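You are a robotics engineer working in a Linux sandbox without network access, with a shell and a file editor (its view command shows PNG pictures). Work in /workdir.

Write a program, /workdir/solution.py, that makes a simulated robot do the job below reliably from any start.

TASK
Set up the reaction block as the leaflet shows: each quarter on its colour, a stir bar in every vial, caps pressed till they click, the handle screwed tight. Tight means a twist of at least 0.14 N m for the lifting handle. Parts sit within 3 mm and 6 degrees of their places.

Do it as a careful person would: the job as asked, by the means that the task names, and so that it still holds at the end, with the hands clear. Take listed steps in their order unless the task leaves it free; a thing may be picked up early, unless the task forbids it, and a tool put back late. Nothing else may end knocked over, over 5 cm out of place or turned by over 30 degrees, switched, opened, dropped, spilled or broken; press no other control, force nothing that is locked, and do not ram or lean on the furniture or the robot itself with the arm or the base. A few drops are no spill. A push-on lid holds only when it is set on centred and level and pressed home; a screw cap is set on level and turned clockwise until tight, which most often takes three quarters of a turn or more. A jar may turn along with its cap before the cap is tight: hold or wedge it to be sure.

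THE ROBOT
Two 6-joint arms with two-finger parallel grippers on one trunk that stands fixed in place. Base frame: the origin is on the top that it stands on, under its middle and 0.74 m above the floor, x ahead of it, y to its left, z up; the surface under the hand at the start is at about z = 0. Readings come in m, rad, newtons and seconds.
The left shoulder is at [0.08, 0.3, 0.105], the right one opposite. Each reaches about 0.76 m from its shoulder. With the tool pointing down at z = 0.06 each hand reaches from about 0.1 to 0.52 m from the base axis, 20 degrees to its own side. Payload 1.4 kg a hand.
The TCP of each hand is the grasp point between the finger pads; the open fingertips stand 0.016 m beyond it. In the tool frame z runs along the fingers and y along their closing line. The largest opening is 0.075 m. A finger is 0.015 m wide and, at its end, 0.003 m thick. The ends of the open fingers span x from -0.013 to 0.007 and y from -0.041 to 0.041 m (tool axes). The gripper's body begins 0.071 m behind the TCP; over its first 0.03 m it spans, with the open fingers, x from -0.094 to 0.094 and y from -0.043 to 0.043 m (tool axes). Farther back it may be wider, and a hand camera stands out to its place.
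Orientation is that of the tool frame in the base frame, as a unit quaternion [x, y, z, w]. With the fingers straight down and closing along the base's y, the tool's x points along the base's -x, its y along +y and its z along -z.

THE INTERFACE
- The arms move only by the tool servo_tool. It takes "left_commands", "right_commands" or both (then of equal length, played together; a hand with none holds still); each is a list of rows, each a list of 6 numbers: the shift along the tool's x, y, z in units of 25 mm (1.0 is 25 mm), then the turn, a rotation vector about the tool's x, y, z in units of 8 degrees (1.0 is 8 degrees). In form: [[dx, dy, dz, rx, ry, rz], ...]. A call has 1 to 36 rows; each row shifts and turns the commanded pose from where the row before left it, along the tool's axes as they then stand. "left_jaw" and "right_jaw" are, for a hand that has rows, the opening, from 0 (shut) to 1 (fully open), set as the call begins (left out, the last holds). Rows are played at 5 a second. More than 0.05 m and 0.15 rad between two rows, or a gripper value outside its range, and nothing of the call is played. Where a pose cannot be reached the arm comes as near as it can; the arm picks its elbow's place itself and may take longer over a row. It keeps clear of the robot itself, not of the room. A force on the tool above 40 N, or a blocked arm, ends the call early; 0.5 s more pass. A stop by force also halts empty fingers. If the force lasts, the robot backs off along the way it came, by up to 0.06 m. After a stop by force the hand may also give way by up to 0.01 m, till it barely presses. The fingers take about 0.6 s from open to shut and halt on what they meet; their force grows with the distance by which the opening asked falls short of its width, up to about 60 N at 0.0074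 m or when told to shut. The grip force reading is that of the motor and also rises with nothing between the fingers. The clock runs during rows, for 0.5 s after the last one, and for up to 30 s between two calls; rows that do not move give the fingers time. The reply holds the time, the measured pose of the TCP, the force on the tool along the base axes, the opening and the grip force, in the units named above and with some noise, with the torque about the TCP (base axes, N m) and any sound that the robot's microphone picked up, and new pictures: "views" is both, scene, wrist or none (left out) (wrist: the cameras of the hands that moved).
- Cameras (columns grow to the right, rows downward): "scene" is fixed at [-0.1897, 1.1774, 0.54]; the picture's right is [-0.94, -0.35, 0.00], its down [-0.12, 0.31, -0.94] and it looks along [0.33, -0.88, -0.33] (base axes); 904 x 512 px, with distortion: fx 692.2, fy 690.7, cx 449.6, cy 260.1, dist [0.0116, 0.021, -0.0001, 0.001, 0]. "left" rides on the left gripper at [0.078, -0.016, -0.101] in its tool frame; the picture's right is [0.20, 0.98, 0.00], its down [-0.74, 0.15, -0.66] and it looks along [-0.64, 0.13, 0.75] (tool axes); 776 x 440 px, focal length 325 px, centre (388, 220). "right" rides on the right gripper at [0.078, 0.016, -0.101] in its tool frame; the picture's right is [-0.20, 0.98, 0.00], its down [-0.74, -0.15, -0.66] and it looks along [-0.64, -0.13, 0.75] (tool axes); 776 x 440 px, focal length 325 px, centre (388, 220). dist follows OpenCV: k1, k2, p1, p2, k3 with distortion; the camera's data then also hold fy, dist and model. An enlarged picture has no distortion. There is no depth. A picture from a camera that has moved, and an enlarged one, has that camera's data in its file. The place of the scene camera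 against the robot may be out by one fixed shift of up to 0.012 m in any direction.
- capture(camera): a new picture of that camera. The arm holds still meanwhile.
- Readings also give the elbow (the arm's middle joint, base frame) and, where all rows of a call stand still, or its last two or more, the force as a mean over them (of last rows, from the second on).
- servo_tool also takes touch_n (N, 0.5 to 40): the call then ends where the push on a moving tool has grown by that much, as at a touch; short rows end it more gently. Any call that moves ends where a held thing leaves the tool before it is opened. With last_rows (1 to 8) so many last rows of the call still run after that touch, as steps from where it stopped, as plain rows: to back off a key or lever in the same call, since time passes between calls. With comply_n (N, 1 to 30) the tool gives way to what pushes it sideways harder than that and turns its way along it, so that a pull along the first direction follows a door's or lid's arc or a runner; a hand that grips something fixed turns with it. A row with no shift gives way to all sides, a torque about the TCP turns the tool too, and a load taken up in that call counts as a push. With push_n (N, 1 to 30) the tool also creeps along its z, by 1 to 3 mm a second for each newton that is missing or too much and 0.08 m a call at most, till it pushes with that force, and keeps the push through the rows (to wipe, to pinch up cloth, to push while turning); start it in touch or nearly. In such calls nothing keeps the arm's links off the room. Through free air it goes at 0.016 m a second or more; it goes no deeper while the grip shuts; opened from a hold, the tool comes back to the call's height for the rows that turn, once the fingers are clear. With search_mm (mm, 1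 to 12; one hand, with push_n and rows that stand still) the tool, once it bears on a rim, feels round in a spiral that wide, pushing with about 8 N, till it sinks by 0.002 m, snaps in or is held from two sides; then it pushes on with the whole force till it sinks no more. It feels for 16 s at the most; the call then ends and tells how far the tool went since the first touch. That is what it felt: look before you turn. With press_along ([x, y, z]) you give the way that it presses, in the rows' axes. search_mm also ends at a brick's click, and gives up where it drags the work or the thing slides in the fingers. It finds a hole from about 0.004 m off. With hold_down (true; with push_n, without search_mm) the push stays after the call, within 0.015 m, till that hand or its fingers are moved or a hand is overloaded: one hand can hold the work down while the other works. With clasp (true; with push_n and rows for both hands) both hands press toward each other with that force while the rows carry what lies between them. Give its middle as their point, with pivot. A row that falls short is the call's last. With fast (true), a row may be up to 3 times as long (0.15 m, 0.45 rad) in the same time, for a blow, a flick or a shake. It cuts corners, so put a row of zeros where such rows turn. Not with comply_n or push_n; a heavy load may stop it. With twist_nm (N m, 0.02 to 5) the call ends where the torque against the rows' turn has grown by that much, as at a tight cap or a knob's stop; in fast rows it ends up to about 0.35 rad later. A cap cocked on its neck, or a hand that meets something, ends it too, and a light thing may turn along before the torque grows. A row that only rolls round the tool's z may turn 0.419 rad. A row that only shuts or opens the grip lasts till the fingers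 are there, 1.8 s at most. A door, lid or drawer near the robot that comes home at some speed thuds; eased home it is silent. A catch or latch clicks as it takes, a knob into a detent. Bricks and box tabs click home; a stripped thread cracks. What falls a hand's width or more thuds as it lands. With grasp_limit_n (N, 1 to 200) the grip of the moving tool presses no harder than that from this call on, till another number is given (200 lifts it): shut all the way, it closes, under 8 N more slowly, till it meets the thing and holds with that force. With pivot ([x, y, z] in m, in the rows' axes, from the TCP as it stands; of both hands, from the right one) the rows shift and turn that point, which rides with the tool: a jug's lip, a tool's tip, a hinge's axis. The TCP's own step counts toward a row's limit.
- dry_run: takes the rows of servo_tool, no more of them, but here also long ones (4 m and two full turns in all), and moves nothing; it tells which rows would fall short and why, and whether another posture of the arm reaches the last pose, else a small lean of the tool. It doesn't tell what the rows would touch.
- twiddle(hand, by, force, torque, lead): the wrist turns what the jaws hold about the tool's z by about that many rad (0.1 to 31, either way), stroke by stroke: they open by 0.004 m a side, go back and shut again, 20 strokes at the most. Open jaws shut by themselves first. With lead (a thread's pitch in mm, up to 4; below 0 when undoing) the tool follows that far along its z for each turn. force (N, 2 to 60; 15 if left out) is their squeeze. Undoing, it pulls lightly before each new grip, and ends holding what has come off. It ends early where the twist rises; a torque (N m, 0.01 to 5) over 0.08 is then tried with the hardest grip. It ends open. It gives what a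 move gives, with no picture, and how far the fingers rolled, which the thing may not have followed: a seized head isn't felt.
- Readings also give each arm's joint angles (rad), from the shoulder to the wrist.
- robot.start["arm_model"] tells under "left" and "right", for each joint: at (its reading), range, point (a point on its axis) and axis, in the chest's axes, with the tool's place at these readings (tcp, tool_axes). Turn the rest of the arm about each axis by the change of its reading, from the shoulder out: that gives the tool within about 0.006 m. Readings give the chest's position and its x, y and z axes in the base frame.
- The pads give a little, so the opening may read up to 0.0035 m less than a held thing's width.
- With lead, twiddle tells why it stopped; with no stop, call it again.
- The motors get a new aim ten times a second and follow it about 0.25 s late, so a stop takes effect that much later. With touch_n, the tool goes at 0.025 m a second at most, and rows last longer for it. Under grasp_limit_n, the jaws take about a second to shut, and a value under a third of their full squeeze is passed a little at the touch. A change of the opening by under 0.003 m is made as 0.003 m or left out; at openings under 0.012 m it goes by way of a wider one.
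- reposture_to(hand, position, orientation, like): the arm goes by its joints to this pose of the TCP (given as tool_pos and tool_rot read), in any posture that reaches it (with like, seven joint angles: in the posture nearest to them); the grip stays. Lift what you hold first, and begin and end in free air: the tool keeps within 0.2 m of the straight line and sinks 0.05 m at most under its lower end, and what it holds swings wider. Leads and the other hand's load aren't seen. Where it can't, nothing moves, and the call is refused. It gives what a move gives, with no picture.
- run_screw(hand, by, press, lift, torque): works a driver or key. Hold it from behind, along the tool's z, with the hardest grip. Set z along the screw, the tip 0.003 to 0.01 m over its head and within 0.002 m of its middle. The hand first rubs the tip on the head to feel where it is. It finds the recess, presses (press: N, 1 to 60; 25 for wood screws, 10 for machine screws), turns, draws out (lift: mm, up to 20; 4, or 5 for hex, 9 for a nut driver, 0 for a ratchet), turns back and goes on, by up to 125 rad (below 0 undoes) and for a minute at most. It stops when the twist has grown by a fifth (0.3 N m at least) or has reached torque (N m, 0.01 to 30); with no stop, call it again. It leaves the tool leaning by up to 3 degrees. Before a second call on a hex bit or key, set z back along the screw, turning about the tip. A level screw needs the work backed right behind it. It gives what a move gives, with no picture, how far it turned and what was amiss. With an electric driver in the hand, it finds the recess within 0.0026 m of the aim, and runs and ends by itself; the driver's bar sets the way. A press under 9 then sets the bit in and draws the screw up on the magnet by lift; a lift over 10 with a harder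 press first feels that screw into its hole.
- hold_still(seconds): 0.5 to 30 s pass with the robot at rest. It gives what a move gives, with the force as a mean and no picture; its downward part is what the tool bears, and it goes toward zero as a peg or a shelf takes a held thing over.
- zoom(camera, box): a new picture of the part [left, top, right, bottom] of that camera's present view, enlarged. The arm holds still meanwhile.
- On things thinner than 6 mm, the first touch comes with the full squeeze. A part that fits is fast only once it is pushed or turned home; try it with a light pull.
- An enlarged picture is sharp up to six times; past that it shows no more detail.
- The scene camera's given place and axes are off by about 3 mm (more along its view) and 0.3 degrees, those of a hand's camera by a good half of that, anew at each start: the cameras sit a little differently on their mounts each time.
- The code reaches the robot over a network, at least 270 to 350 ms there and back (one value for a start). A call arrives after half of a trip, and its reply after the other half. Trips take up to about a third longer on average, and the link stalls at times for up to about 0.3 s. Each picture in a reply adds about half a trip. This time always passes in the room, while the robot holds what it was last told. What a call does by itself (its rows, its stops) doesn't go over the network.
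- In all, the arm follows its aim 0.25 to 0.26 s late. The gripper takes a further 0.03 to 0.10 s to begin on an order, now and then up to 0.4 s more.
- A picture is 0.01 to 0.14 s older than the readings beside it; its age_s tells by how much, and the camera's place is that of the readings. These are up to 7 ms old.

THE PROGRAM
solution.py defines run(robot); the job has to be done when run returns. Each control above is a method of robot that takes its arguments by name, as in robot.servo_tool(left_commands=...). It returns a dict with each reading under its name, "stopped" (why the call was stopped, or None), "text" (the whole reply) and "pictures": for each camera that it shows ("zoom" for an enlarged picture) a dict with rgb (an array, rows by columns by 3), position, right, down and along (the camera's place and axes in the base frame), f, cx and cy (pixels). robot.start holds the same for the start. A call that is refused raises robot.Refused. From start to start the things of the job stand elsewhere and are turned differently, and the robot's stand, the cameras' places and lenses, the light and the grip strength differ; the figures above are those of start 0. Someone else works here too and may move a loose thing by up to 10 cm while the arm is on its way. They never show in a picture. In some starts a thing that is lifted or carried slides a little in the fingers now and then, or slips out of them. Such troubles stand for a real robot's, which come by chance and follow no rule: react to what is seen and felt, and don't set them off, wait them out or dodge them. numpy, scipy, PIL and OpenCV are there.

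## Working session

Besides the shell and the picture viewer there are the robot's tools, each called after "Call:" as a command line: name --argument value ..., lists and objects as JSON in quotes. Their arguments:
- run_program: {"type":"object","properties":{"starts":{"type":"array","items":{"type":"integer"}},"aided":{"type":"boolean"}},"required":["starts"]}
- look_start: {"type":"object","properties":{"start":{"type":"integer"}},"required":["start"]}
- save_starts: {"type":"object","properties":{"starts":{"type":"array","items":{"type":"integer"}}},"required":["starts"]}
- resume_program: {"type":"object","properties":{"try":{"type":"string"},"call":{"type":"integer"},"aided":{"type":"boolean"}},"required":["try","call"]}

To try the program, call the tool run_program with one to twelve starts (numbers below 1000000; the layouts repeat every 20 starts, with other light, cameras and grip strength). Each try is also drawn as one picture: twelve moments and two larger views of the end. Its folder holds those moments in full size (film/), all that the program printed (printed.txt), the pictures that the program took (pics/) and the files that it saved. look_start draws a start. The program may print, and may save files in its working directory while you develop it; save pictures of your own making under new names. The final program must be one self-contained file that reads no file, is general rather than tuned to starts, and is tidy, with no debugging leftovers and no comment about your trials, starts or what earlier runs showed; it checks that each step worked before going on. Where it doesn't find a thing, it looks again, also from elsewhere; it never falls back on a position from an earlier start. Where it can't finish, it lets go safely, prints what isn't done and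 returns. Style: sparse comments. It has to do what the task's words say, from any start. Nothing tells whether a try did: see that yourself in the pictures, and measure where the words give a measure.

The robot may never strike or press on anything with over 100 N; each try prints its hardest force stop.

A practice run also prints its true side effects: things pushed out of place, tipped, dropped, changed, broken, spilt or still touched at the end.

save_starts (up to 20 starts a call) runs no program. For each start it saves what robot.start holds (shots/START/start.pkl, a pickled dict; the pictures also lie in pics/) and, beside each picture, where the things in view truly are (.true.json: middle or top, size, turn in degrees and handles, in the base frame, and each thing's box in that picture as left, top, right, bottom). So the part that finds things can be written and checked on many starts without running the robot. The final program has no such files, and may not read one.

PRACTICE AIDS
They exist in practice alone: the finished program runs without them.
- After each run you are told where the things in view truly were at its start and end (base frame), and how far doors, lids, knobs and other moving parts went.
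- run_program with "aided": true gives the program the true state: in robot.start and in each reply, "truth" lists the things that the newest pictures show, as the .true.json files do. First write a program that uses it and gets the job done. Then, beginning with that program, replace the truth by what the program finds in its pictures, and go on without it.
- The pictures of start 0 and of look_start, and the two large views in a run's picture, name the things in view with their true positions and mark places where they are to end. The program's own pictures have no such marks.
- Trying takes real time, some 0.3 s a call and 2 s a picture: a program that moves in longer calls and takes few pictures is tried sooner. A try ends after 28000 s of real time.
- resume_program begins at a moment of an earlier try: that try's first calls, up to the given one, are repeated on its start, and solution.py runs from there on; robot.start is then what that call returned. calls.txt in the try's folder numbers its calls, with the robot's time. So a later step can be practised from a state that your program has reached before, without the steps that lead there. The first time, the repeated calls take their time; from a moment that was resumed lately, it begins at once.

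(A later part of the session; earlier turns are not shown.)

View /workdir/runs/002_start1/pics/000_scene.png

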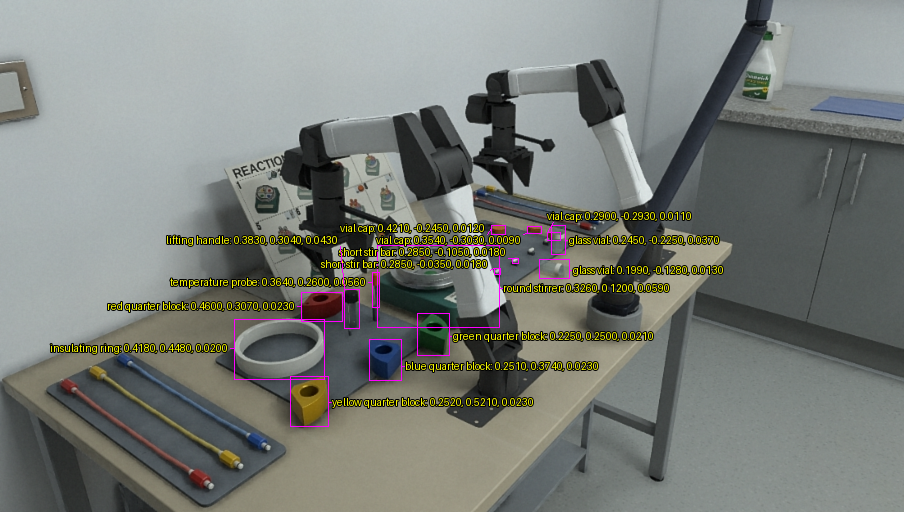

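View /workdir/shots/0/pics/000_scene.png

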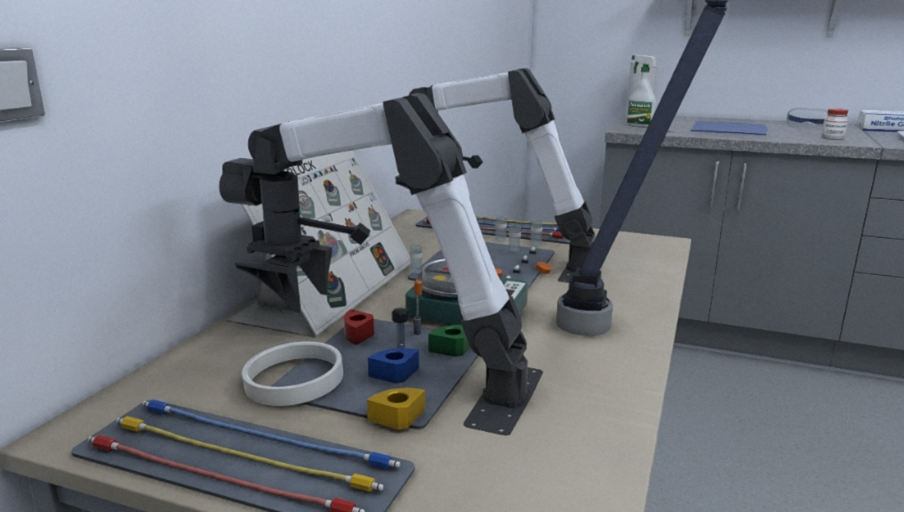

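```bash
cd /workdir; python3 -c "
import json,pickle
for s in range(20):
    th={}
    for c in ['scene','left','right']:
        for t in json.load(open(f'shots/{s}/pics/000_{c}.true.json'))['things']:
            th[(t['name'],tuple(t['centre']))]=t
    st=pickle.load(open(f'shots/{s}/start.pkl','rb'))
    print('=== start',s,'scene cam',st['pictures']['scene']['position'], st['left_tool_pos'],st['right_tool_pos'])
    for k in sorted(th):
        t=th[k]; print('  %-22s'%t['name'],t['centre'],'yaw',t['yaw'],'tilt',t['tilt'], t['size'] if s<2 else '',{a:b for a,b in t.items() if a not in ('name','centre','size','yaw','tilt','foot_top_z','box')} or '')
" > layouts.txt; head -c 28000 layouts.txt
```

```text
=== start 0 scene cam [-0.1897  1.1774  0.54  ] [0.3939, 0.2954, 0.1137] [0.3959, -0.2954, 0.1202]
  block board            [0.27, 0.28, 0.018] yaw -90.0 tilt 0 [0.3, 0.26, 0.036] 
  blue quarter block     [0.243, 0.304, 0.023] yaw -95.0 tilt 0 [0.059, 0.059, 0.034] 
  glass vial             [0.199, -0.431, 0.031] yaw -9.0 tilt 0 [0.027, 0.026, 0.062] 
  glass vial             [0.232, -0.351, 0.037] yaw -89.0 tilt 0 [0.027, 0.026, 0.062] 
  glass vial             [0.291, -0.43, 0.031] yaw 143.0 tilt 0 [0.027, 0.026, 0.062] 
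  glass vial             [0.391, -0.124, 0.037] yaw -117.0 tilt 0 [0.027, 0.026, 0.062] 
  green quarter block    [0.19, 0.19, 0.023] yaw -90.0 tilt 0 [0.059, 0.059, 0.034] 
  insulating ring        [0.378, 0.38, 0.019] yaw 174.0 tilt 4 [0.15, 0.15, 0.028] 
  lifting handle         [0.265, 0.23, 0.043] yaw -90.0 tilt 0 [0.028, 0.028, 0.074] 
  red quarter block      [0.366, 0.207, 0.023] yaw -11.0 tilt 0 [0.059, 0.059, 0.034] 
  round stirrer          [0.219, 0.023, 0.059] yaw -89.0 tilt 0 [0.16, 0.205, 0.118] 
  temperature probe      [0.264, 0.159, 0.056] yaw -90.0 tilt 2 [0.013, 0.013, 0.1] 
  vial board             [0.27, -0.24, 0.007] yaw -90.0 tilt 0 [0.3, 0.26, 0.014] 
  vial cap               [0.135, -0.245, 0.011] yaw -152.0 tilt 17 [0.034, 0.034, 0.012] 
  vial cap               [0.224, -0.166, 0.012] yaw 123.0 tilt 0 [0.034, 0.034, 0.012] 
  yellow quarter block   [0.186, 0.416, 0.023] yaw -96.0 tilt 0 [0.059, 0.059, 0.034] 
=== start 1 scene cam [-0.4345  1.0895  0.6679] [0.3949, 0.2957, 0.1132] [0.3978, -0.2947, 0.1196]
  blue quarter block     [0.251, 0.374, 0.023] yaw 15.0 tilt 0 [0.059, 0.059, 0.034] 
  glass vial             [0.199, -0.128, 0.013] yaw -86.0 tilt 90 [0.027, 0.026, 0.062] 
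  glass vial             [0.245, -0.225, 0.037] yaw 119.0 tilt 0 [0.027, 0.026, 0.062] 
  glass vial             [0.489, -0.195, 0.037] yaw 44.0 tilt 0 [0.027, 0.026, 0.062] 
  green quarter block    [0.225, 0.25, 0.021] yaw -170.0 tilt 7 [0.059, 0.059, 0.034] 
  insulating ring        [0.418, 0.448, 0.02] yaw -90.0 tilt 0 [0.15, 0.15, 0.028] 
  lifting handle         [0.383, 0.304, 0.043] yaw 45.0 tilt 0 [0.028, 0.028, 0.074] 
  red quarter block      [0.46, 0.307, 0.023] yaw 116.0 tilt 0 [0.059, 0.059, 0.034] 
  round stirrer          [0.326, 0.12, 0.059] yaw -90.0 tilt 0 [0.16, 0.205, 0.118] 
  short stir bar         [0.285, -0.105, 0.018] yaw -90.0 tilt 0 [0.018, 0.007, 0.007] 
  short stir bar         [0.285, -0.035, 0.018] yaw -90.0 tilt 0 [0.018, 0.007, 0.007] 
  temperature probe      [0.364, 0.26, 0.056] yaw -90.0 tilt 1 [0.013, 0.013, 0.1] 
  vial cap               [0.29, -0.293, 0.011] yaw -73.0 tilt 20 [0.034, 0.034, 0.012] 
  vial cap               [0.354, -0.303, 0.009] yaw -133.0 tilt 12 [0.034, 0.034, 0.012] 
  vial cap               [0.421, -0.245, 0.012] yaw 130.0 tilt 0 [0.034, 0.034, 0.012] 
  yellow quarter block   [0.252, 0.521, 0.023] yaw 159.0 tilt 0 [0.059, 0.059, 0.034] 
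=== start 2 scene cam [-0.0655  0.0385  1.0801] [0.3985, 0.2952, 0.1036] [0.3971, -0.2953, 0.1189]
  blue quarter block     [0.285, 0.385, 0.023] yaw -90.0 tilt 0  
  glass vial             [0.365, -0.329, 0.031] yaw 0.0 tilt 0  
  glass vial             [0.397, -0.249, 0.037] yaw 140.0 tilt 0  
  glass vial             [0.479, -0.324, 0.031] yaw 72.0 tilt 0  
  glass vial             [0.496, -0.034, 0.037] yaw 28.0 tilt 0  
  green quarter block    [0.29, 0.29, 0.023] yaw -90.0 tilt 0  
  insulating ring        [0.472, 0.501, 0.019] yaw 93.0 tilt 4  
  red quarter block      [0.44, 0.31, 0.023] yaw -59.0 tilt 0  
  round stirrer          [0.316, 0.126, 0.059] yaw -95.0 tilt 0  
  short stir bar         [0.285, -0.245, 0.018] yaw -90.0 tilt 0  
  short stir bar         [0.285, -0.175, 0.018] yaw -90.0 tilt 0  
  short stir bar         [0.285, -0.105, 0.018] yaw -90.0 tilt 0  
  short stir bar         [0.285, -0.035, 0.018] yaw -90.0 tilt 0  
  temperature probe      [0.364, 0.259, 0.056] yaw -90.0 tilt 2  
  vial cap               [0.357, -0.002, 0.012] yaw -107.0 tilt 0  
  yellow quarter block   [0.247, 0.504, 0.023] yaw 71.0 tilt 0  
=== start 3 scene cam [-0.4361 -0.5971  0.4753] [0.3974, 0.2953, 0.1123] [0.3962, -0.2952, 0.1191]
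  blue quarter block     [0.235, 0.335, 0.023] yaw -90.0 tilt 0  
  glass vial             [0.144, -0.072, 0.013] yaw 95.0 tilt 90  
  glass vial             [0.281, -0.324, 0.037] yaw 167.0 tilt 0  
  glass vial             [0.307, -0.138, 0.037] yaw 18.0 tilt 0  
  glass vial             [0.429, -0.375, 0.013] yaw 1.0 tilt 90  
  green quarter block    [0.24, 0.24, 0.023] yaw -90.0 tilt 0  
  insulating ring        [0.38, 0.422, 0.02] yaw -23.0 tilt 0  
  red quarter block      [0.4, 0.25, 0.023] yaw -90.0 tilt 0  
  round stirrer          [0.267, 0.069, 0.059] yaw -91.0 tilt 0  
  short stir bar         [0.231, -0.289, 0.018] yaw -91.0 tilt 0  
  short stir bar         [0.234, -0.149, 0.018] yaw -91.0 tilt 0  
  short stir bar         [0.236, -0.079, 0.018] yaw -91.0 tilt 0  
  temperature probe      [0.314, 0.209, 0.056] yaw -90.0 tilt 2  
  vial cap               [0.267, -0.275, 0.012] yaw 78.0 tilt 0  
  vial cap               [0.347, -0.073, 0.012] yaw 50.0 tilt 0  
  yellow quarter block   [0.235, 0.43, 0.023] yaw -90.0 tilt 0  
=== start 4 scene cam [-0.8897 -1.7779  0.7246] [0.3974, 0.2953, 0.1126] [0.3965, -0.2961, 0.1194]
  blue quarter block     [0.282, 0.326, 0.023] yaw -50.0 tilt 0  
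  glass vial             [0.387, -0.346, 0.037] yaw 53.0 tilt 0  
  glass vial             [0.481, -0.324, 0.037] yaw -95.0 tilt 0  
  glass vial             [0.499, -0.416, 0.031] yaw -143.0 tilt 0  
  glass vial             [0.55, -0.282, 0.013] yaw 83.0 tilt 90  
  green quarter block    [0.247, 0.168, 0.023] yaw -82.0 tilt 11  
  insulating ring        [0.428, 0.385, 0.02] yaw -85.0 tilt 0  
  lifting handle         [0.374, 0.226, 0.043] yaw -90.0 tilt 0  
  red quarter block      [0.471, 0.212, 0.023] yaw 9.0 tilt 0  
  round stirrer          [0.329, 0.02, 0.059] yaw -90.0 tilt 0  
  temperature probe      [0.373, 0.156, 0.056] yaw -90.0 tilt 2  
  vial cap               [0.345, -0.271, 0.012] yaw -177.0 tilt 0  
  vial cap               [0.353, -0.112, 0.012] yaw 140.0 tilt 0  
  vial cap               [0.374, -0.432, 0.006] yaw -65.0 tilt 0  
  vial cap               [0.415, -0.24, 0.012] yaw -148.0 tilt 0  
  yellow quarter block   [0.256, 0.428, 0.023] yaw -141.0 tilt 10  
=== start 5 scene cam [-0.2509 -0.6985  0.4661] [0.3963, 0.2947, 0.1202] [0.3982, -0.2965, 0.1255]
  blue quarter block     [0.256, 0.308, 0.023] yaw 34.0 tilt 0  
  glass vial             [0.253, -0.288, 0.037] yaw 102.0 tilt 0  
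  glass vial             [0.341, -0.275, 0.037] yaw -146.0 tilt 0  
  glass vial             [0.386, -0.432, 0.031] yaw -1.0 tilt 0  
  glass vial             [0.541, -0.236, 0.013] yaw 99.0 tilt 90  
  green quarter block    [0.246, 0.185, 0.023] yaw -137.0 tilt 0  
  insulating ring        [0.492, 0.364, 0.02] yaw 111.0 tilt 0  
  red quarter block      [0.448, 0.209, 0.023] yaw -89.0 tilt 0  
  round stirrer          [0.326, 0.02, 0.059] yaw -90.0 tilt 0  
  short stir bar         [0.285, -0.345, 0.018] yaw -90.0 tilt 0  
  short stir bar         [0.285, -0.275, 0.018] yaw -90.0 tilt 0  
  short stir bar         [0.285, -0.205, 0.018] yaw -90.0 tilt 0  
  temperature probe      [0.363, 0.167, 0.056] yaw -89.0 tilt 2  
  vial cap               [0.245, -0.2, 0.012] yaw 96.0 tilt 0  
  vial cap               [0.357, -0.093, 0.012] yaw 83.0 tilt 0  
  yellow quarter block   [0.249, 0.412, 0.023] yaw -168.0 tilt 0  
=== start 6 scene cam [0.0643 0.9637 0.3824] [0.3914, 0.295, 0.1131] [0.3969, -0.2951, 0.1194]
  blue quarter block     [0.285, 0.335, 0.023] yaw -90.0 tilt 0  
  glass vial             [0.253, -0.358, 0.031] yaw -45.0 tilt 0  
  glass vial             [0.26, -0.284, 0.037] yaw -40.0 tilt 0  
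  glass vial             [0.391, -0.266, 0.037] yaw 121.0 tilt 0  
  glass vial             [0.458, -0.066, 0.037] yaw -88.0 tilt 0  
  green quarter block    [0.29, 0.24, 0.023] yaw -90.0 tilt 0  
  insulating ring        [0.472, 0.438, 0.019] yaw 61.0 tilt 4  
  red quarter block      [0.45, 0.25, 0.023] yaw -90.0 tilt 0  
  round stirrer          [0.311, 0.081, 0.059] yaw -88.0 tilt 0  
  short stir bar         [0.291, -0.143, 0.018] yaw -88.0 tilt 0  
  short stir bar         [0.294, -0.213, 0.018] yaw -88.0 tilt 0  
  short stir bar         [0.297, -0.283, 0.018] yaw -88.0 tilt 0  
  temperature probe      [0.364, 0.209, 0.056] yaw -90.0 tilt 2  
  vial cap               [0.323, -0.368, 0.006] yaw 162.0 tilt 0  
  vial cap               [0.39, -0.151, 0.012] yaw 91.0 tilt 0  
  yellow quarter block   [0.285, 0.43, 0.023] yaw -90.0 tilt 0  
=== start 7 scene cam [-0.2872 -0.5287  0.5399] [0.3952, 0.2955, 0.1178] [0.3976, -0.2953, 0.1194]
  blue quarter block     [0.248, 0.387, 0.023] yaw -145.0 tilt 0  
  glass vial             [0.358, -0.152, 0.037] yaw 78.0 tilt 0  
  glass vial             [0.404, -0.128, 0.037] yaw -169.0 tilt 0  
  glass vial             [0.445, -0.034, 0.037] yaw -90.0 tilt 0  
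  glass vial             [0.448, -0.317, 0.031] yaw 3.0 tilt 0  
  green quarter block    [0.29, 0.29, 0.023] yaw -90.0 tilt 0  
  insulating ring        [0.463, 0.47, 0.02] yaw 156.0 tilt 0  
  red quarter block      [0.45, 0.303, 0.023] yaw 52.0 tilt 0  
  round stirrer          [0.31, 0.121, 0.059] yaw -98.0 tilt 0  
  short stir bar         [0.275, -0.034, 0.018] yaw -90.0 tilt 0  
  short stir bar         [0.276, -0.104, 0.018] yaw -90.0 tilt 0  
  temperature probe      [0.364, 0.259, 0.056] yaw -90.0 tilt 2  
  vial cap               [0.337, -0.281, 0.012] yaw -22.0 tilt 0  
  vial cap               [0.372, -0.021, 0.012] yaw 34.0 tilt 0  
  vial cap               [0.48, -0.165, 0.012] yaw 50.0 tilt 0  
  yellow quarter block   [0.242, 0.499, 0.023] yaw 166.0 tilt 0  
=== start 8 scene cam [-0.5308 -0.8842  0.5112] [0.3951, 0.2947, 0.1127] [0.3987, -0.295, 0.1191]
  blue quarter block     [0.285, 0.385, 0.023] yaw -90.0 tilt 0  
  glass vial             [0.254, -0.331, 0.031] yaw 158.0 tilt 0  
  glass vial             [0.319, -0.284, 0.037] yaw 115.0 tilt 0  
  glass vial             [0.486, -0.091, 0.037] yaw 115.0 tilt 0  
  glass vial             [0.498, -0.03, 0.037] yaw -98.0 tilt 0  
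  green quarter block    [0.29, 0.29, 0.023] yaw -90.0 tilt 0  
  insulating ring        [0.408, 0.531, 0.02] yaw 89.0 tilt 0  
  red quarter block      [0.431, 0.307, 0.023] yaw 85.0 tilt 0  
  round stirrer          [0.321, 0.116, 0.059] yaw -87.0 tilt 0  
  short stir bar         [0.285, -0.245, 0.018] yaw -90.0 tilt 0  
  short stir bar         [0.285, -0.035, 0.018] yaw -90.0 tilt 0  
  temperature probe      [0.364, 0.259, 0.056] yaw -90.0 tilt 2  
  vial cap               [0.375, -0.187, 0.012] yaw -146.0 tilt 0  
  vial cap               [0.389, -0.298, 0.01] yaw -162.0 tilt 15  
  vial cap               [0.462, -0.32, 0.006] yaw 52.0 tilt 0  
  yellow quarter block   [0.237, 0.511, 0.023] yaw 11.0 tilt 10  
=== start 9 scene cam [0.0104 0.9779 0.3961] [0.3934, 0.2952, 0.1137] [0.3969, -0.2955, 0.1191]
  blue quarter block     [0.257, 0.41, 0.023] yaw 15.0 tilt 0  
  glass vial             [0.475, -0.146, 0.037] yaw 119.0 tilt 0  
  glass vial             [0.477, -0.213, 0.037] yaw 92.0 tilt 0  
  glass vial             [0.484, -0.046, 0.037] yaw 30.0 tilt 0  
  green quarter block    [0.236, 0.263, 0.023] yaw 60.0 tilt 0  
  insulating ring        [0.475, 0.436, 0.02] yaw 89.0 tilt 0  
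  red quarter block      [0.452, 0.296, 0.023] yaw -124.0 tilt 0  
  round stirrer          [0.326, 0.12, 0.059] yaw -90.0 tilt 0  
  short stir bar         [0.285, -0.245, 0.018] yaw -90.0 tilt 0  
  short stir bar         [0.285, -0.175, 0.018] yaw -90.0 tilt 0  
  short stir bar         [0.285, -0.105, 0.018] yaw -90.0 tilt 0  
  temperature probe      [0.353, 0.252, 0.056] yaw -87.0 tilt 2  
  vial cap               [0.319, -0.295, 0.011] yaw 70.0 tilt 18  
  vial cap               [0.36, -0.205, 0.012] yaw -56.0 tilt 0  
  vial cap               [0.416, -0.324, 0.006] yaw 177.0 tilt 0  
  yellow quarter block   [0.252, 0.504, 0.023] yaw 179.0 tilt 0  
=== start 10 scene cam [-0.2695 -0.5341  0.4137] [0.3937, 0.2947, 0.1126] [0.397, -0.2954, 0.1185]
  blue quarter block     [0.285, 0.435, 0.023] yaw -90.0 tilt 0  
  glass vial             [0.41, -0.272, 0.031] yaw 76.0 tilt 0  
  glass vial             [0.477, -0.014, 0.037] yaw 31.0 tilt 0  
  glass vial             [0.549, -0.11, 0.013] yaw 93.0 tilt 90  
  green quarter block    [0.29, 0.34, 0.023] yaw -90.0 tilt 0  
  insulating ring        [0.422, 0.523, 0.02] yaw 77.0 tilt 0  
  red quarter block      [0.45, 0.35, 0.023] yaw -90.0 tilt 0  
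  round stirrer          [0.316, 0.174, 0.059] yaw -88.0 tilt 0  
  short stir bar         [0.285, -0.055, 0.018] yaw -90.0 tilt 0  
  short stir bar         [0.285, 0.015, 0.018] yaw -90.0 tilt 0  
  temperature probe      [0.364, 0.309, 0.056] yaw -90.0 tilt 2  
  vial cap               [0.292, -0.277, 0.006] yaw -84.0 tilt 0  
  vial cap               [0.33, 0.045, 0.012] yaw 98.0 tilt 0  
  vial cap               [0.341, -0.043, 0.012] yaw 6.0 tilt 0  
  vial cap               [0.411, -0.138, 0.012] yaw 178.0 tilt 0  
  yellow quarter block   [0.251, 0.556, 0.023] yaw 35.0 tilt 0  
=== start 11 scene cam [ 0.0525 -0.8521  0.4618] [0.3964, 0.2949, 0.1073] [0.3984, -0.2955, 0.1193]
  glass vial             [0.266, -0.381, 0.031] yaw -30.0 tilt 0  
  glass vial             [0.373, -0.285, 0.037] yaw 93.0 tilt 0  
  glass vial             [0.407, -0.101, 0.037] yaw 176.0 tilt 0  
  glass vial             [0.47, -0.378, 0.013] yaw -178.0 tilt 90  
  insulating ring        [0.49, 0.402, 0.02] yaw -96.0 tilt 0  
  red quarter block      [0.45, 0.25, 0.023] yaw -90.0 tilt 0  
  round stirrer          [0.326, 0.07, 0.059] yaw -90.0 tilt 0  
  short stir bar         [0.285, -0.295, 0.018] yaw -90.0 tilt 0  
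  short stir bar         [0.285, -0.225, 0.018] yaw -90.0 tilt 0  
  short stir bar         [0.285, -0.155, 0.018] yaw -90.0 tilt 0  
  short stir bar         [0.285, -0.085, 0.018] yaw -90.0 tilt 0  
  temperature probe      [0.364, 0.209, 0.056] yaw -90.0 tilt 2  
  vial cap               [0.359, -0.215, 0.012] yaw 35.0 tilt 0  
  vial cap               [0.385, -0.05, 0.012] yaw 171.0 tilt 0  
  vial cap               [0.491, -0.17, 0.012] yaw 70.0 tilt 0  
  yellow quarter block   [0.285, 0.43, 0.023] yaw -90.0 tilt 0  
=== start 12 scene cam [-0.9326 -1.608   0.8662] [0.3951, 0.2952, 0.1123] [0.397, -0.2951, 0.1187]
  block board            [0.37, 0.33, 0.018] yaw -90.0 tilt 0  
  blue quarter block     [0.285, 0.335, 0.023] yaw -90.0 tilt 0  
  glass vial             [0.384, -0.381, 0.031] yaw 143.0 tilt 0  
  glass vial             [0.414, -0.09, 0.037] yaw -114.0 tilt 0  
  glass vial             [0.444, -0.263, 0.037] yaw -171.0 tilt 0  
  glass vial             [0.542, -0.25, 0.013] yaw 96.0 tilt 90  
  green quarter block    [0.29, 0.24, 0.023] yaw -90.0 tilt 0  
  insulating ring        [0.456, 0.433, 0.02] yaw -53.0 tilt 4  
  lifting handle         [0.379, 0.251, 0.043] yaw 114.0 tilt 0  
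  red quarter block      [0.45, 0.25, 0.023] yaw -90.0 tilt 0  
  round stirrer          [0.334, 0.069, 0.059] yaw -96.0 tilt 0  
  temperature probe      [0.364, 0.209, 0.056] yaw -90.0 tilt 2  
  vial cap               [0.248, -0.363, 0.006] yaw 153.0 tilt 0  
  vial cap               [0.439, -0.353, 0.009] yaw -105.0 tilt 12  
  vial cap               [0.481, -0.181, 0.012] yaw 134.0 tilt 0  
  yellow quarter block   [0.27, 0.48, 0.023] yaw 109.0 tilt 0  
=== start 13 scene cam [-0.6466  1.4213  0.7936] [0.396, 0.2952, 0.1128] [0.3973, -0.2957, 0.1192]
  block board            [0.379, 0.381, 0.018] yaw -88.0 tilt 0  
  blue quarter block     [0.294, 0.383, 0.023] yaw -88.0 tilt 0  
  glass vial             [0.361, -0.326, 0.031] yaw -175.0 tilt 0  
  glass vial             [0.374, -0.232, 0.037] yaw -62.0 tilt 0  
  glass vial             [0.455, -0.035, 0.037] yaw -90.0 tilt 0  
  glass vial             [0.499, -0.28, 0.037] yaw 63.0 tilt 0  
  green quarter block    [0.301, 0.288, 0.023] yaw -88.0 tilt 0  
  insulating ring        [0.425, 0.499, 0.02] yaw -92.0 tilt 0  
  lifting handle         [0.357, 0.36, 0.043] yaw 42.0 tilt 0  
  red quarter block      [0.46, 0.366, 0.023] yaw -15.0 tilt 0  
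  round stirrer          [0.308, 0.122, 0.059] yaw -94.0 tilt 0  
  temperature probe      [0.376, 0.26, 0.056] yaw -88.0 tilt 2  
  vial cap               [0.235, -0.208, 0.011] yaw -102.0 tilt 17  
  vial cap               [0.397, -0.116, 0.012] yaw 71.0 tilt 0  
  vial cap               [0.417, -0.33, 0.006] yaw 16.0 tilt 0  
  yellow quarter block   [0.275, 0.52, 0.023] yaw -165.0 tilt 0  
=== start 14 scene cam [-0.3002 -0.7133  0.4178] [0.397, 0.2958, 0.1127] [0.3983, -0.2948, 0.119]
  blue quarter block     [0.285, 0.285, 0.023] yaw -90.0 tilt 0  
  glass vial             [0.259, -0.419, 0.031] yaw 83.0 tilt 0  
  glass vial             [0.33, -0.213, 0.037] yaw 98.0 tilt 0  
  glass vial             [0.409, -0.34, 0.037] yaw -22.0 tilt 0  
  glass vial             [0.426, -0.122, 0.037] yaw 176.0 tilt 0  
  green quarter block    [0.29, 0.19, 0.023] yaw -90.0 tilt 0  
  insulating ring        [0.442, 0.422, 0.019] yaw 69.0 tilt 4  
  red quarter block      [0.45, 0.2, 0.023] yaw -90.0 tilt 0  
  round stirrer          [0.365, 0.026, 0.059] yaw 83.0 tilt 0  
  short stir bar         [0.285, -0.345, 0.018] yaw -90.0 tilt 0  
  short stir bar         [0.285, -0.275, 0.018] yaw -90.0 tilt 0  
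  short stir bar         [0.285, -0.205, 0.018] yaw -90.0 tilt 0  
  temperature probe      [0.364, 0.159, 0.056] yaw -90.0 tilt 2  
  vial cap               [0.371, -0.104, 0.012] yaw -80.0 tilt 0  
  vial cap               [0.504, -0.242, 0.011] yaw 155.0 tilt 19  
  yellow quarter block   [0.274, 0.421, 0.023] yaw -59.0 tilt 0  
=== start 15 scene cam [-0.2164 -1.1827  0.5392] [0.3978, 0.2945, 0.1132] [0.3965, -0.2949, 0.1196]
  blue quarter block     [0.185, 0.285, 0.023] yaw -90.0 tilt 0  
  glass vial             [0.312, -0.187, 0.037] yaw -8.0 tilt 0  
  glass vial             [0.396, -0.425, 0.031] yaw -95.0 tilt 0  
  glass vial             [0.399, -0.238, 0.037] yaw -128.0 tilt 0  
  glass vial             [0.442, -0.308, 0.013] yaw -82.0 tilt 90  
  green quarter block    [0.148, 0.177, 0.023] yaw 126.0 tilt 0  
  insulating ring        [0.333, 0.361, 0.02] yaw -81.0 tilt 0  
  red quarter block      [0.357, 0.2, 0.023] yaw -179.0 tilt 0  
  round stirrer          [0.198, 0.019, 0.059] yaw -84.0 tilt 0  
  short stir bar         [0.185, -0.345, 0.018] yaw -90.0 tilt 0  
  short stir bar         [0.185, -0.275, 0.018] yaw -90.0 tilt 0  
  short stir bar         [0.185, -0.205, 0.018] yaw -90.0 tilt 0  
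  temperature probe      [0.264, 0.159, 0.056] yaw -90.0 tilt 2  
  vial cap               [0.27, -0.135, 0.012] yaw -90.0 tilt 0  
  vial cap               [0.288, -0.434, 0.006] yaw -122.0 tilt 0  
  yellow quarter block   [0.19, 0.454, 0.02] yaw 33.0 tilt 9  
=== start 16 scene cam [-0.1547 -0.4758  0.7627] [0.3936, 0.2951, 0.1135] [0.3988, -0.2949, 0.1188]
  blue quarter block     [0.285, 0.385, 0.023] yaw -90.0 tilt 0  
  glass vial             [0.308, -0.325, 0.013] yaw 6.0 tilt 90  
  glass vial             [0.345, -0.095, 0.037] yaw -178.0 tilt 0  
  glass vial             [0.449, -0.324, 0.031] yaw -127.0 tilt 0  
  green quarter block    [0.29, 0.29, 0.023] yaw -90.0 tilt 0  
  insulating ring        [0.493, 0.494, 0.018] yaw 54.0 tilt 3  
  red quarter block      [0.451, 0.326, 0.023] yaw -44.0 tilt 0  
  round stirrer          [0.308, 0.114, 0.059] yaw -88.0 tilt 0  
  short stir bar         [0.285, -0.175, 0.018] yaw -90.0 tilt 0  
  short stir bar         [0.285, -0.105, 0.018] yaw -90.0 tilt 0  
  short stir bar         [0.285, -0.035, 0.018] yaw -90.0 tilt 0  
  temperature probe      [0.364, 0.259, 0.056] yaw -90.0 tilt 2  
  vial cap               [0.246, -0.126, 0.012] yaw -3.0 tilt 0  
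  vial cap               [0.352, -0.007, 0.012] yaw 159.0 tilt 0  
  vial cap               [0.379, -0.3, 0.01] yaw 6.0 tilt 14  
  yellow quarter block   [0.229, 0.492, 0.021] yaw 138.0 tilt 15  
=== start 17 scene cam [-0.3262  1.5121  0.8481] [0.3959, 0.2953, 0.1121] [0.3982, -0.2946, 0.1192]
  block board            [0.32, 0.28, 0.018] yaw -90.0 tilt 0  
  blue quarter block     [0.235, 0.285, 0.023] yaw -90.0 tilt 0  
  glass vial             [0.364, -0.431, 0.013] yaw -12.0 tilt 90  
  glass vial             [0.372, -0.212, 0.037] yaw 118.0 tilt 0  
  glass vial             [0.401, -0.166, 0.037] yaw 98.0 tilt 0  
  glass vial             [0.431, -0.118, 0.037] yaw 121.0 tilt 0  
  green quarter block    [0.24, 0.19, 0.023] yaw -90.0 tilt 0  
  insulating ring        [0.415, 0.409, 0.019] yaw -51.0 tilt 3  
  lifting handle         [0.304, 0.253, 0.043] yaw 30.0 tilt 0  
  red quarter block      [0.402, 0.245, 0.023] yaw 127.0 tilt 0  
  round stirrer          [0.284, 0.011, 0.059] yaw -88.0 tilt 0  
  temperature probe      [0.314, 0.159, 0.056] yaw -90.0 tilt 2  
  vial cap               [0.23, -0.398, 0.01] yaw 117.0 tilt 15  
  vial cap               [0.292, -0.267, 0.012] yaw 44.0 tilt 0  
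  vial cap               [0.327, -0.32, 0.012] yaw -179.0 tilt 0  
  yellow quarter block   [0.203, 0.407, 0.023] yaw 149.0 tilt 0  
=== start 18 scene cam [-0.2369 -1.072   0.3935] [0.3954, 0.2951, 0.1131] [0.397, -0.2959, 0.1193]
  blue quarter block     [0.268, 0.424, 0.023] yaw -88.0 tilt 0  
  glass vial             [0.245, -0.207, 0.037] yaw -31.0 tilt 0  
  glass vial             [0.312, -0.28, 0.031] yaw 62.0 tilt 0  
  glass vial             [0.49, -0.192, 0.037] yaw -3.0 tilt 0  
  glass vial             [0.496, 0.047, 0.037] yaw -66.0 tilt 0  
  green quarter block    [0.234, 0.302, 0.023] yaw -145.0 tilt 0  
  insulating ring        [0.468, 0.526, 0.019] yaw 176.0 tilt 4  
  red quarter block      [0.427, 0.377, 0.023] yaw 18.0 tilt 0  
  round stirrer          [0.324, 0.163, 0.059] yaw -91.0 tilt 0  
  short stir bar         [0.285, -0.195, 0.018] yaw -90.0 tilt 0  
  short stir bar         [0.285, -0.055, 0.018] yaw -90.0 tilt 0  
  temperature probe      [0.35, 0.301, 0.056] yaw -88.0 tilt 2  
  vial cap               [0.247, -0.271, 0.006] yaw -88.0 tilt 0  
  vial cap               [0.37, 0.015, 0.012] yaw -90.0 tilt 0  
  vial cap               [0.506, -0.091, 0.01] yaw -56.0 tilt 17  
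  yellow quarter block   [0.27, 0.575, 0.023] yaw 30.0 tilt 0  
=== start 19 scene cam [-0.6938 -1.3605  0.6514] [0.3966, 0.2952, 0.1131] [0.3981, -0.2953, 0.1191]
  blue quarter block     [0.235, 0.235, 0.023] yaw -90.0 tilt 0  
  glass vial             [0.198, -0.282, 0.037] yaw -88.0 tilt 0  
  glass vial             [0.353, -0.477, 0.031] yaw -83.0 tilt 0  
  glass vial             [0.369, -0.201, 0.037] yaw -39.0 tilt 0  
  glass vial             [0.498, -0.303, 0.013] yaw 90.0 tilt 90  
  green quarter block    [0.197, 0.141, 0.023] yaw 30.0 tilt 0  
  insulating ring        [0.408, 0.335, 0.02] yaw -102.0 tilt 4  
  red quarter block      [0.4, 0.15, 0.023] yaw -90.0 tilt 0  
  round stirrer          [0.219, -0.035, 0.059] yaw -94.0 tilt 0  
  short stir bar         [0.235, -0.395, 0.018] yaw -90.0 tilt 0  
  short stir bar         [0.235, -0.325, 0.018] yaw -90.0 tilt 0  
  temperature probe      [0.314, 0.109, 0.056] yaw -90.0 tilt 2  
  vial cap               [0.186, -0.333, 0.011] yaw 52.0 tilt 19  
  vial cap               [0.279, -0.271, 0.012] yaw 3.0 tilt 0  
  vial cap               [0.32, -0.185, 0.012] yaw -90.0 tilt 0  
  yellow quarter block   [0.191, 0.347, 0.023] yaw 62.0 tilt 0  
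```

```bash
cd /workdir; mkdir -p view; python3 -c "
from PIL import Image
for k in range(0,20,4):
    im=Image.new('RGB',(1808,1024))
    for i in range(4):
        im.paste(Image.open(f'shots/{k+i}/pics/000_scene.png').resize((904,512)),((i%2)*904,(i//2)*512))
    im.save(f'view/scenes{k}.png')
"
```

```text
(no output)
```

View /workdir/view/scenes0.png

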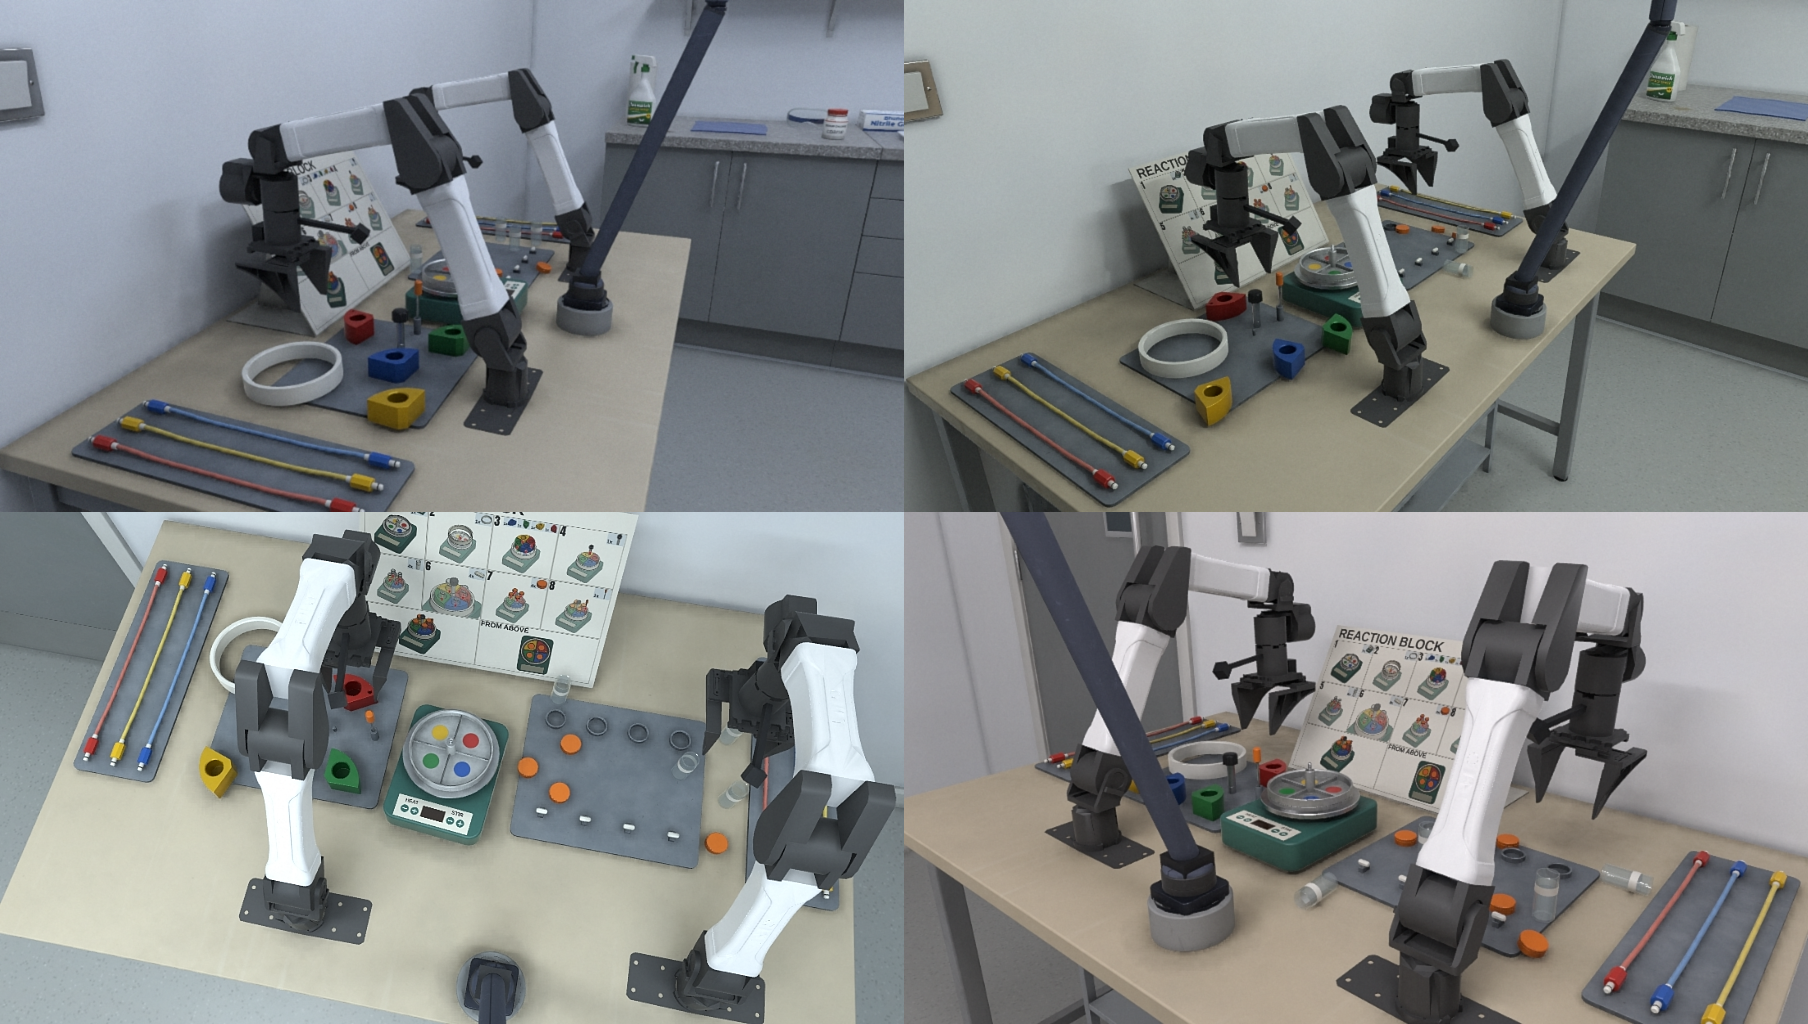

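View /workdir/view/scenes8.png

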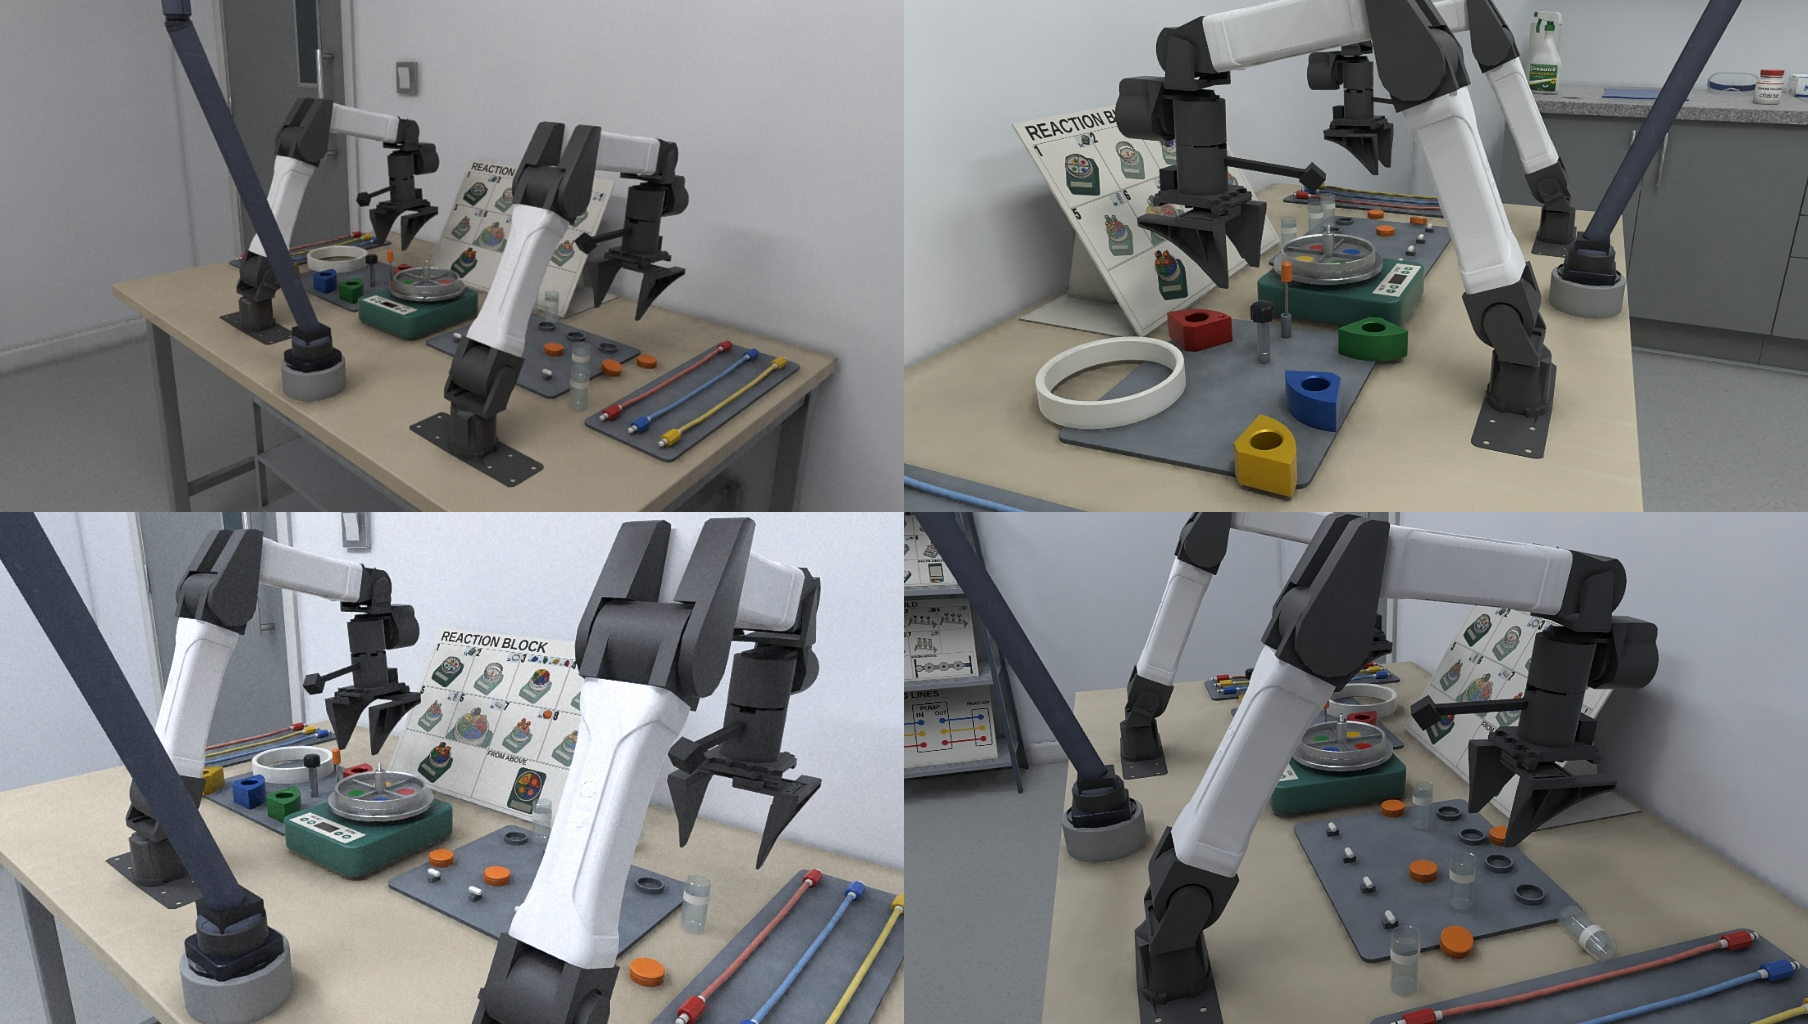

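```bash
cd /workdir; cat > solution.py <<'EOF'
import numpy as np, pickle
from scipy.spatial.transform import Rotation as Rot

def run(robot):
    s=robot.start
    print(dir(robot))
    r=robot.zoom(camera='scene', box=[380,90,620,320])
    print(r['text'])
    # lift both and pull back
    rows=[[0,0,-1.0,0,0,0]]*6
    r=robot.servo_tool(left_commands=rows,right_commands=rows,views='both')
    print(r['text'])
    rows=[[0,1.0,0,0,0,0]]*6
    r=robot.servo_tool(left_commands=rows,right_commands=[[0,-1.0,0,0,0,0]]*6,views='both')
    print(r['text'])
    for b in ([380,100,520,220],[480,100,620,220],[380,180,520,310],[480,180,620,310],[330,230,500,350]):
        r=robot.zoom(camera='scene', box=b)
    print({k:v for k,v in r.items() if k!='pictures'})
    print({k:v for k,v in r['pictures']['zoom'].items() if k!='rgb'})
EOF
```

```text
(no output)
```

Call:
run_program --starts '[10]' --aided true

```text
start 10: the program ran to its end; ended at 7 s after 8 calls; force stops 0; side effects: none; picture: runs/003_start10/film.png
truly, at the start (base frame, m): round stirrer middle [0.316, 0.174, 0.059], turned -88.0 degrees; insulating ring middle [0.422, 0.523, 0.02], turned 77.0 degrees; red quarter block middle [0.45, 0.35, 0.023], turned -90.0 degrees; glass vial middle [0.549, -0.11, 0.013], turned 93.0 degrees; short stir bar middle [0.285, 0.015, 0.018], turned -90.0 degrees; yellow quarter block middle [0.251, 0.556, 0.023], turned 35.0 degrees; glass vial middle [0.41, -0.272, 0.031], turned 76.0 degrees; short stir bar middle [0.285, -0.055, 0.018], turned -90.0 degrees; green quarter block middle [0.29, 0.34, 0.023], turned -90.0 degrees; blue quarter block middle [0.285, 0.435, 0.023], turned -90.0 degrees; glass vial middle [0.477, -0.014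, 0.037], turned 31.0 degrees; temperature probe middle [0.364, 0.309, 0.056], turned -90.0 degrees; vial cap middle [0.33, 0.045, 0.012], turned 98.0 degrees; vial cap middle [0.341, -0.043, 0.012], turned 6.0 degrees; vial cap middle [0.411, -0.138, 0.012], turned 178.0 degrees; vial cap middle [0.292, -0.277, 0.006], turned -84.0 degrees
truly, at the end (base frame, m): round stirrer middle [0.316, 0.174, 0.059], turned -88.0 degrees; insulating ring middle [0.422, 0.523, 0.02], turned 77.0 degrees; red quarter block middle [0.45, 0.35, 0.023], turned -90.0 degrees; glass vial middle [0.549, -0.11, 0.013], turned 93.0 degrees; short stir bar middle [0.285, 0.015, 0.018], turned -90.0 degrees; yellow quarter block middle [0.251, 0.556, 0.023], turned 35.0 degrees; glass vial middle [0.41, -0.272, 0.031], turned 76.0 degrees; short stir bar middle [0.285, -0.055, 0.018], turned -90.0 degrees; green quarter block middle [0.29, 0.34, 0.023], turned -90.0 degrees; short stir bar middle [0.285, -0.125, 0.018], turned -90.0 degrees; blue quarter block middle [0.285, 0.435, 0.023], turned -90.0 degrees; glass vial middle [0.477, -0.014, 0.037], turned 31.0 degrees; temperature probe middle [0.364, 0.309, 0.056], turned -90.0 degrees; vial cap middle [0.33, 0.045, 0.012], turned 98.0 degrees; vial cap middle [0.341, -0.043, 0.012], turned 6.0 degrees; vial cap middle [0.411, -0.138, 0.012], turned 178.0 degrees
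ze': [0.16, 0.205, 0.118], 'yaw': -88.0, 'tilt': 0, 'foot_top_z': [0.0, 0.118]}, {'name': 'insulating ring', 'centre': [0.422, 0.523, 0.02], 'size': [0.15, 0.15, 0.028], 'yaw': 77.0, 'tilt': 0, 'foot_top_z': [0.006, 0.034]}, {'name': 'red quarter block', 'centre': [0.45, 0.35, 0.023], 'size': [0.059, 0.059, 0.034], 'yaw': -90.0, 'tilt': 0, 'foot_top_z': [0.006, 0.04]}, {'name': 'glass vial', 'centre': [0.549, -0.11, 0.013], 'size': [0.027, 0.026, 0.062], 'yaw': 93.0, 'tilt': 90, 'foot_top_z': [-0.006, 0.032]}, {'name': 'short stir bar', 'centre': [0.285, 0.015, 0.018], 'size': [0.018, 0.007, 0.007], 'yaw': -90.0, 'tilt': 0, 'foot_top_z': [0.014, 0.021]}, {'name': 'yellow quarter block', 'centre': [0.251, 0.556, 0.023], 'size': [0.059, 0.059, 0.034], 'yaw': 35.0, 'tilt': 0, 'foot_top_z': [0.006, 0.04]}, {'name': 'glass vial', 'centre': [0.41, -0.272, 0.031], 'size': [0.027, 0.026, 0.062], 'yaw': 76.0, 'tilt': 0, 'foot_top_z': [0.0, 0.062]}, {'name': 'short stir bar', 'centre': [0.285, -0.055, 0.018], 'size': [0.018, 0.007, 0.007], 'yaw': -90.0, 'tilt': 0, 'foot_top_z': [0.014, 0.021]}, {'name': 'green quarter block', 'centre': [0.29, 0.34, 0.023], 'size': [0.059, 0.059, 0.034], 'yaw': -90.0, 'tilt': 0, 'foot_top_z': [0.006, 0.04]}, {'name': 'short stir bar', 'centre': [0.285, -0.125, 0.018], 'size': [0.018, 0.007, 0.007], 'yaw': -90.0, 'tilt': 0, 'foot_top_z': [0.014, 0.021]}, {'name': 'blue quarter block', 'centre': [0.285, 0.435, 0.023], 'size': [0.059, 0.059, 0.034], 'yaw': -90.0, 'tilt': 0, 'foot_top_z': [0.006, 0.04]}, {'name': 'glass vial', 'centre': [0.477, -0.014, 0.037], 'size': [0.027, 0.026, 0.062], 'yaw': 31.0, 'tilt': 0, 'foot_top_z': [0.006, 0.068]}, {'name': 'temperature probe', 'centre': [0.364, 0.309, 0.056], 'size': [0.013, 0.013, 0.1], 'yaw': -90.0, 'tilt':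 2, 'foot_top_z': [0.006, 0.106]}, {'name': 'vial cap', 'centre': [0.33, 0.045, 0.012], 'size': [0.034, 0.034, 0.012], 'yaw': 98.0, 'tilt': 0, 'foot_top_z': [0.006, 0.018]}, {'name': 'vial cap', 'centre': [0.341, -0.043, 0.012], 'size': [0.034, 0.034, 0.012], 'yaw': 6.0, 'tilt': 0, 'foot_top_z': [0.006, 0.018]}, {'name': 'vial cap', 'centre': [0.411, -0.138, 0.012], 'size': [0.034, 0.034, 0.012], 'yaw': 178.0, 'tilt': 0, 'foot_top_z': [0.006, 0.018]}]}
{'position': array([-0.2695, -0.5341,  0.4137]), 'right': array([ 0.6828, -0.7306,  0.    ]), 'down': array([-0.2346, -0.2193, -0.947 ]), 'along': array([ 0.6919,  0.6466, -0.3211]), 'f': 2862.9, 'cx': 599.7, 'cy': 128.4, 'age_s': 0.108}
```

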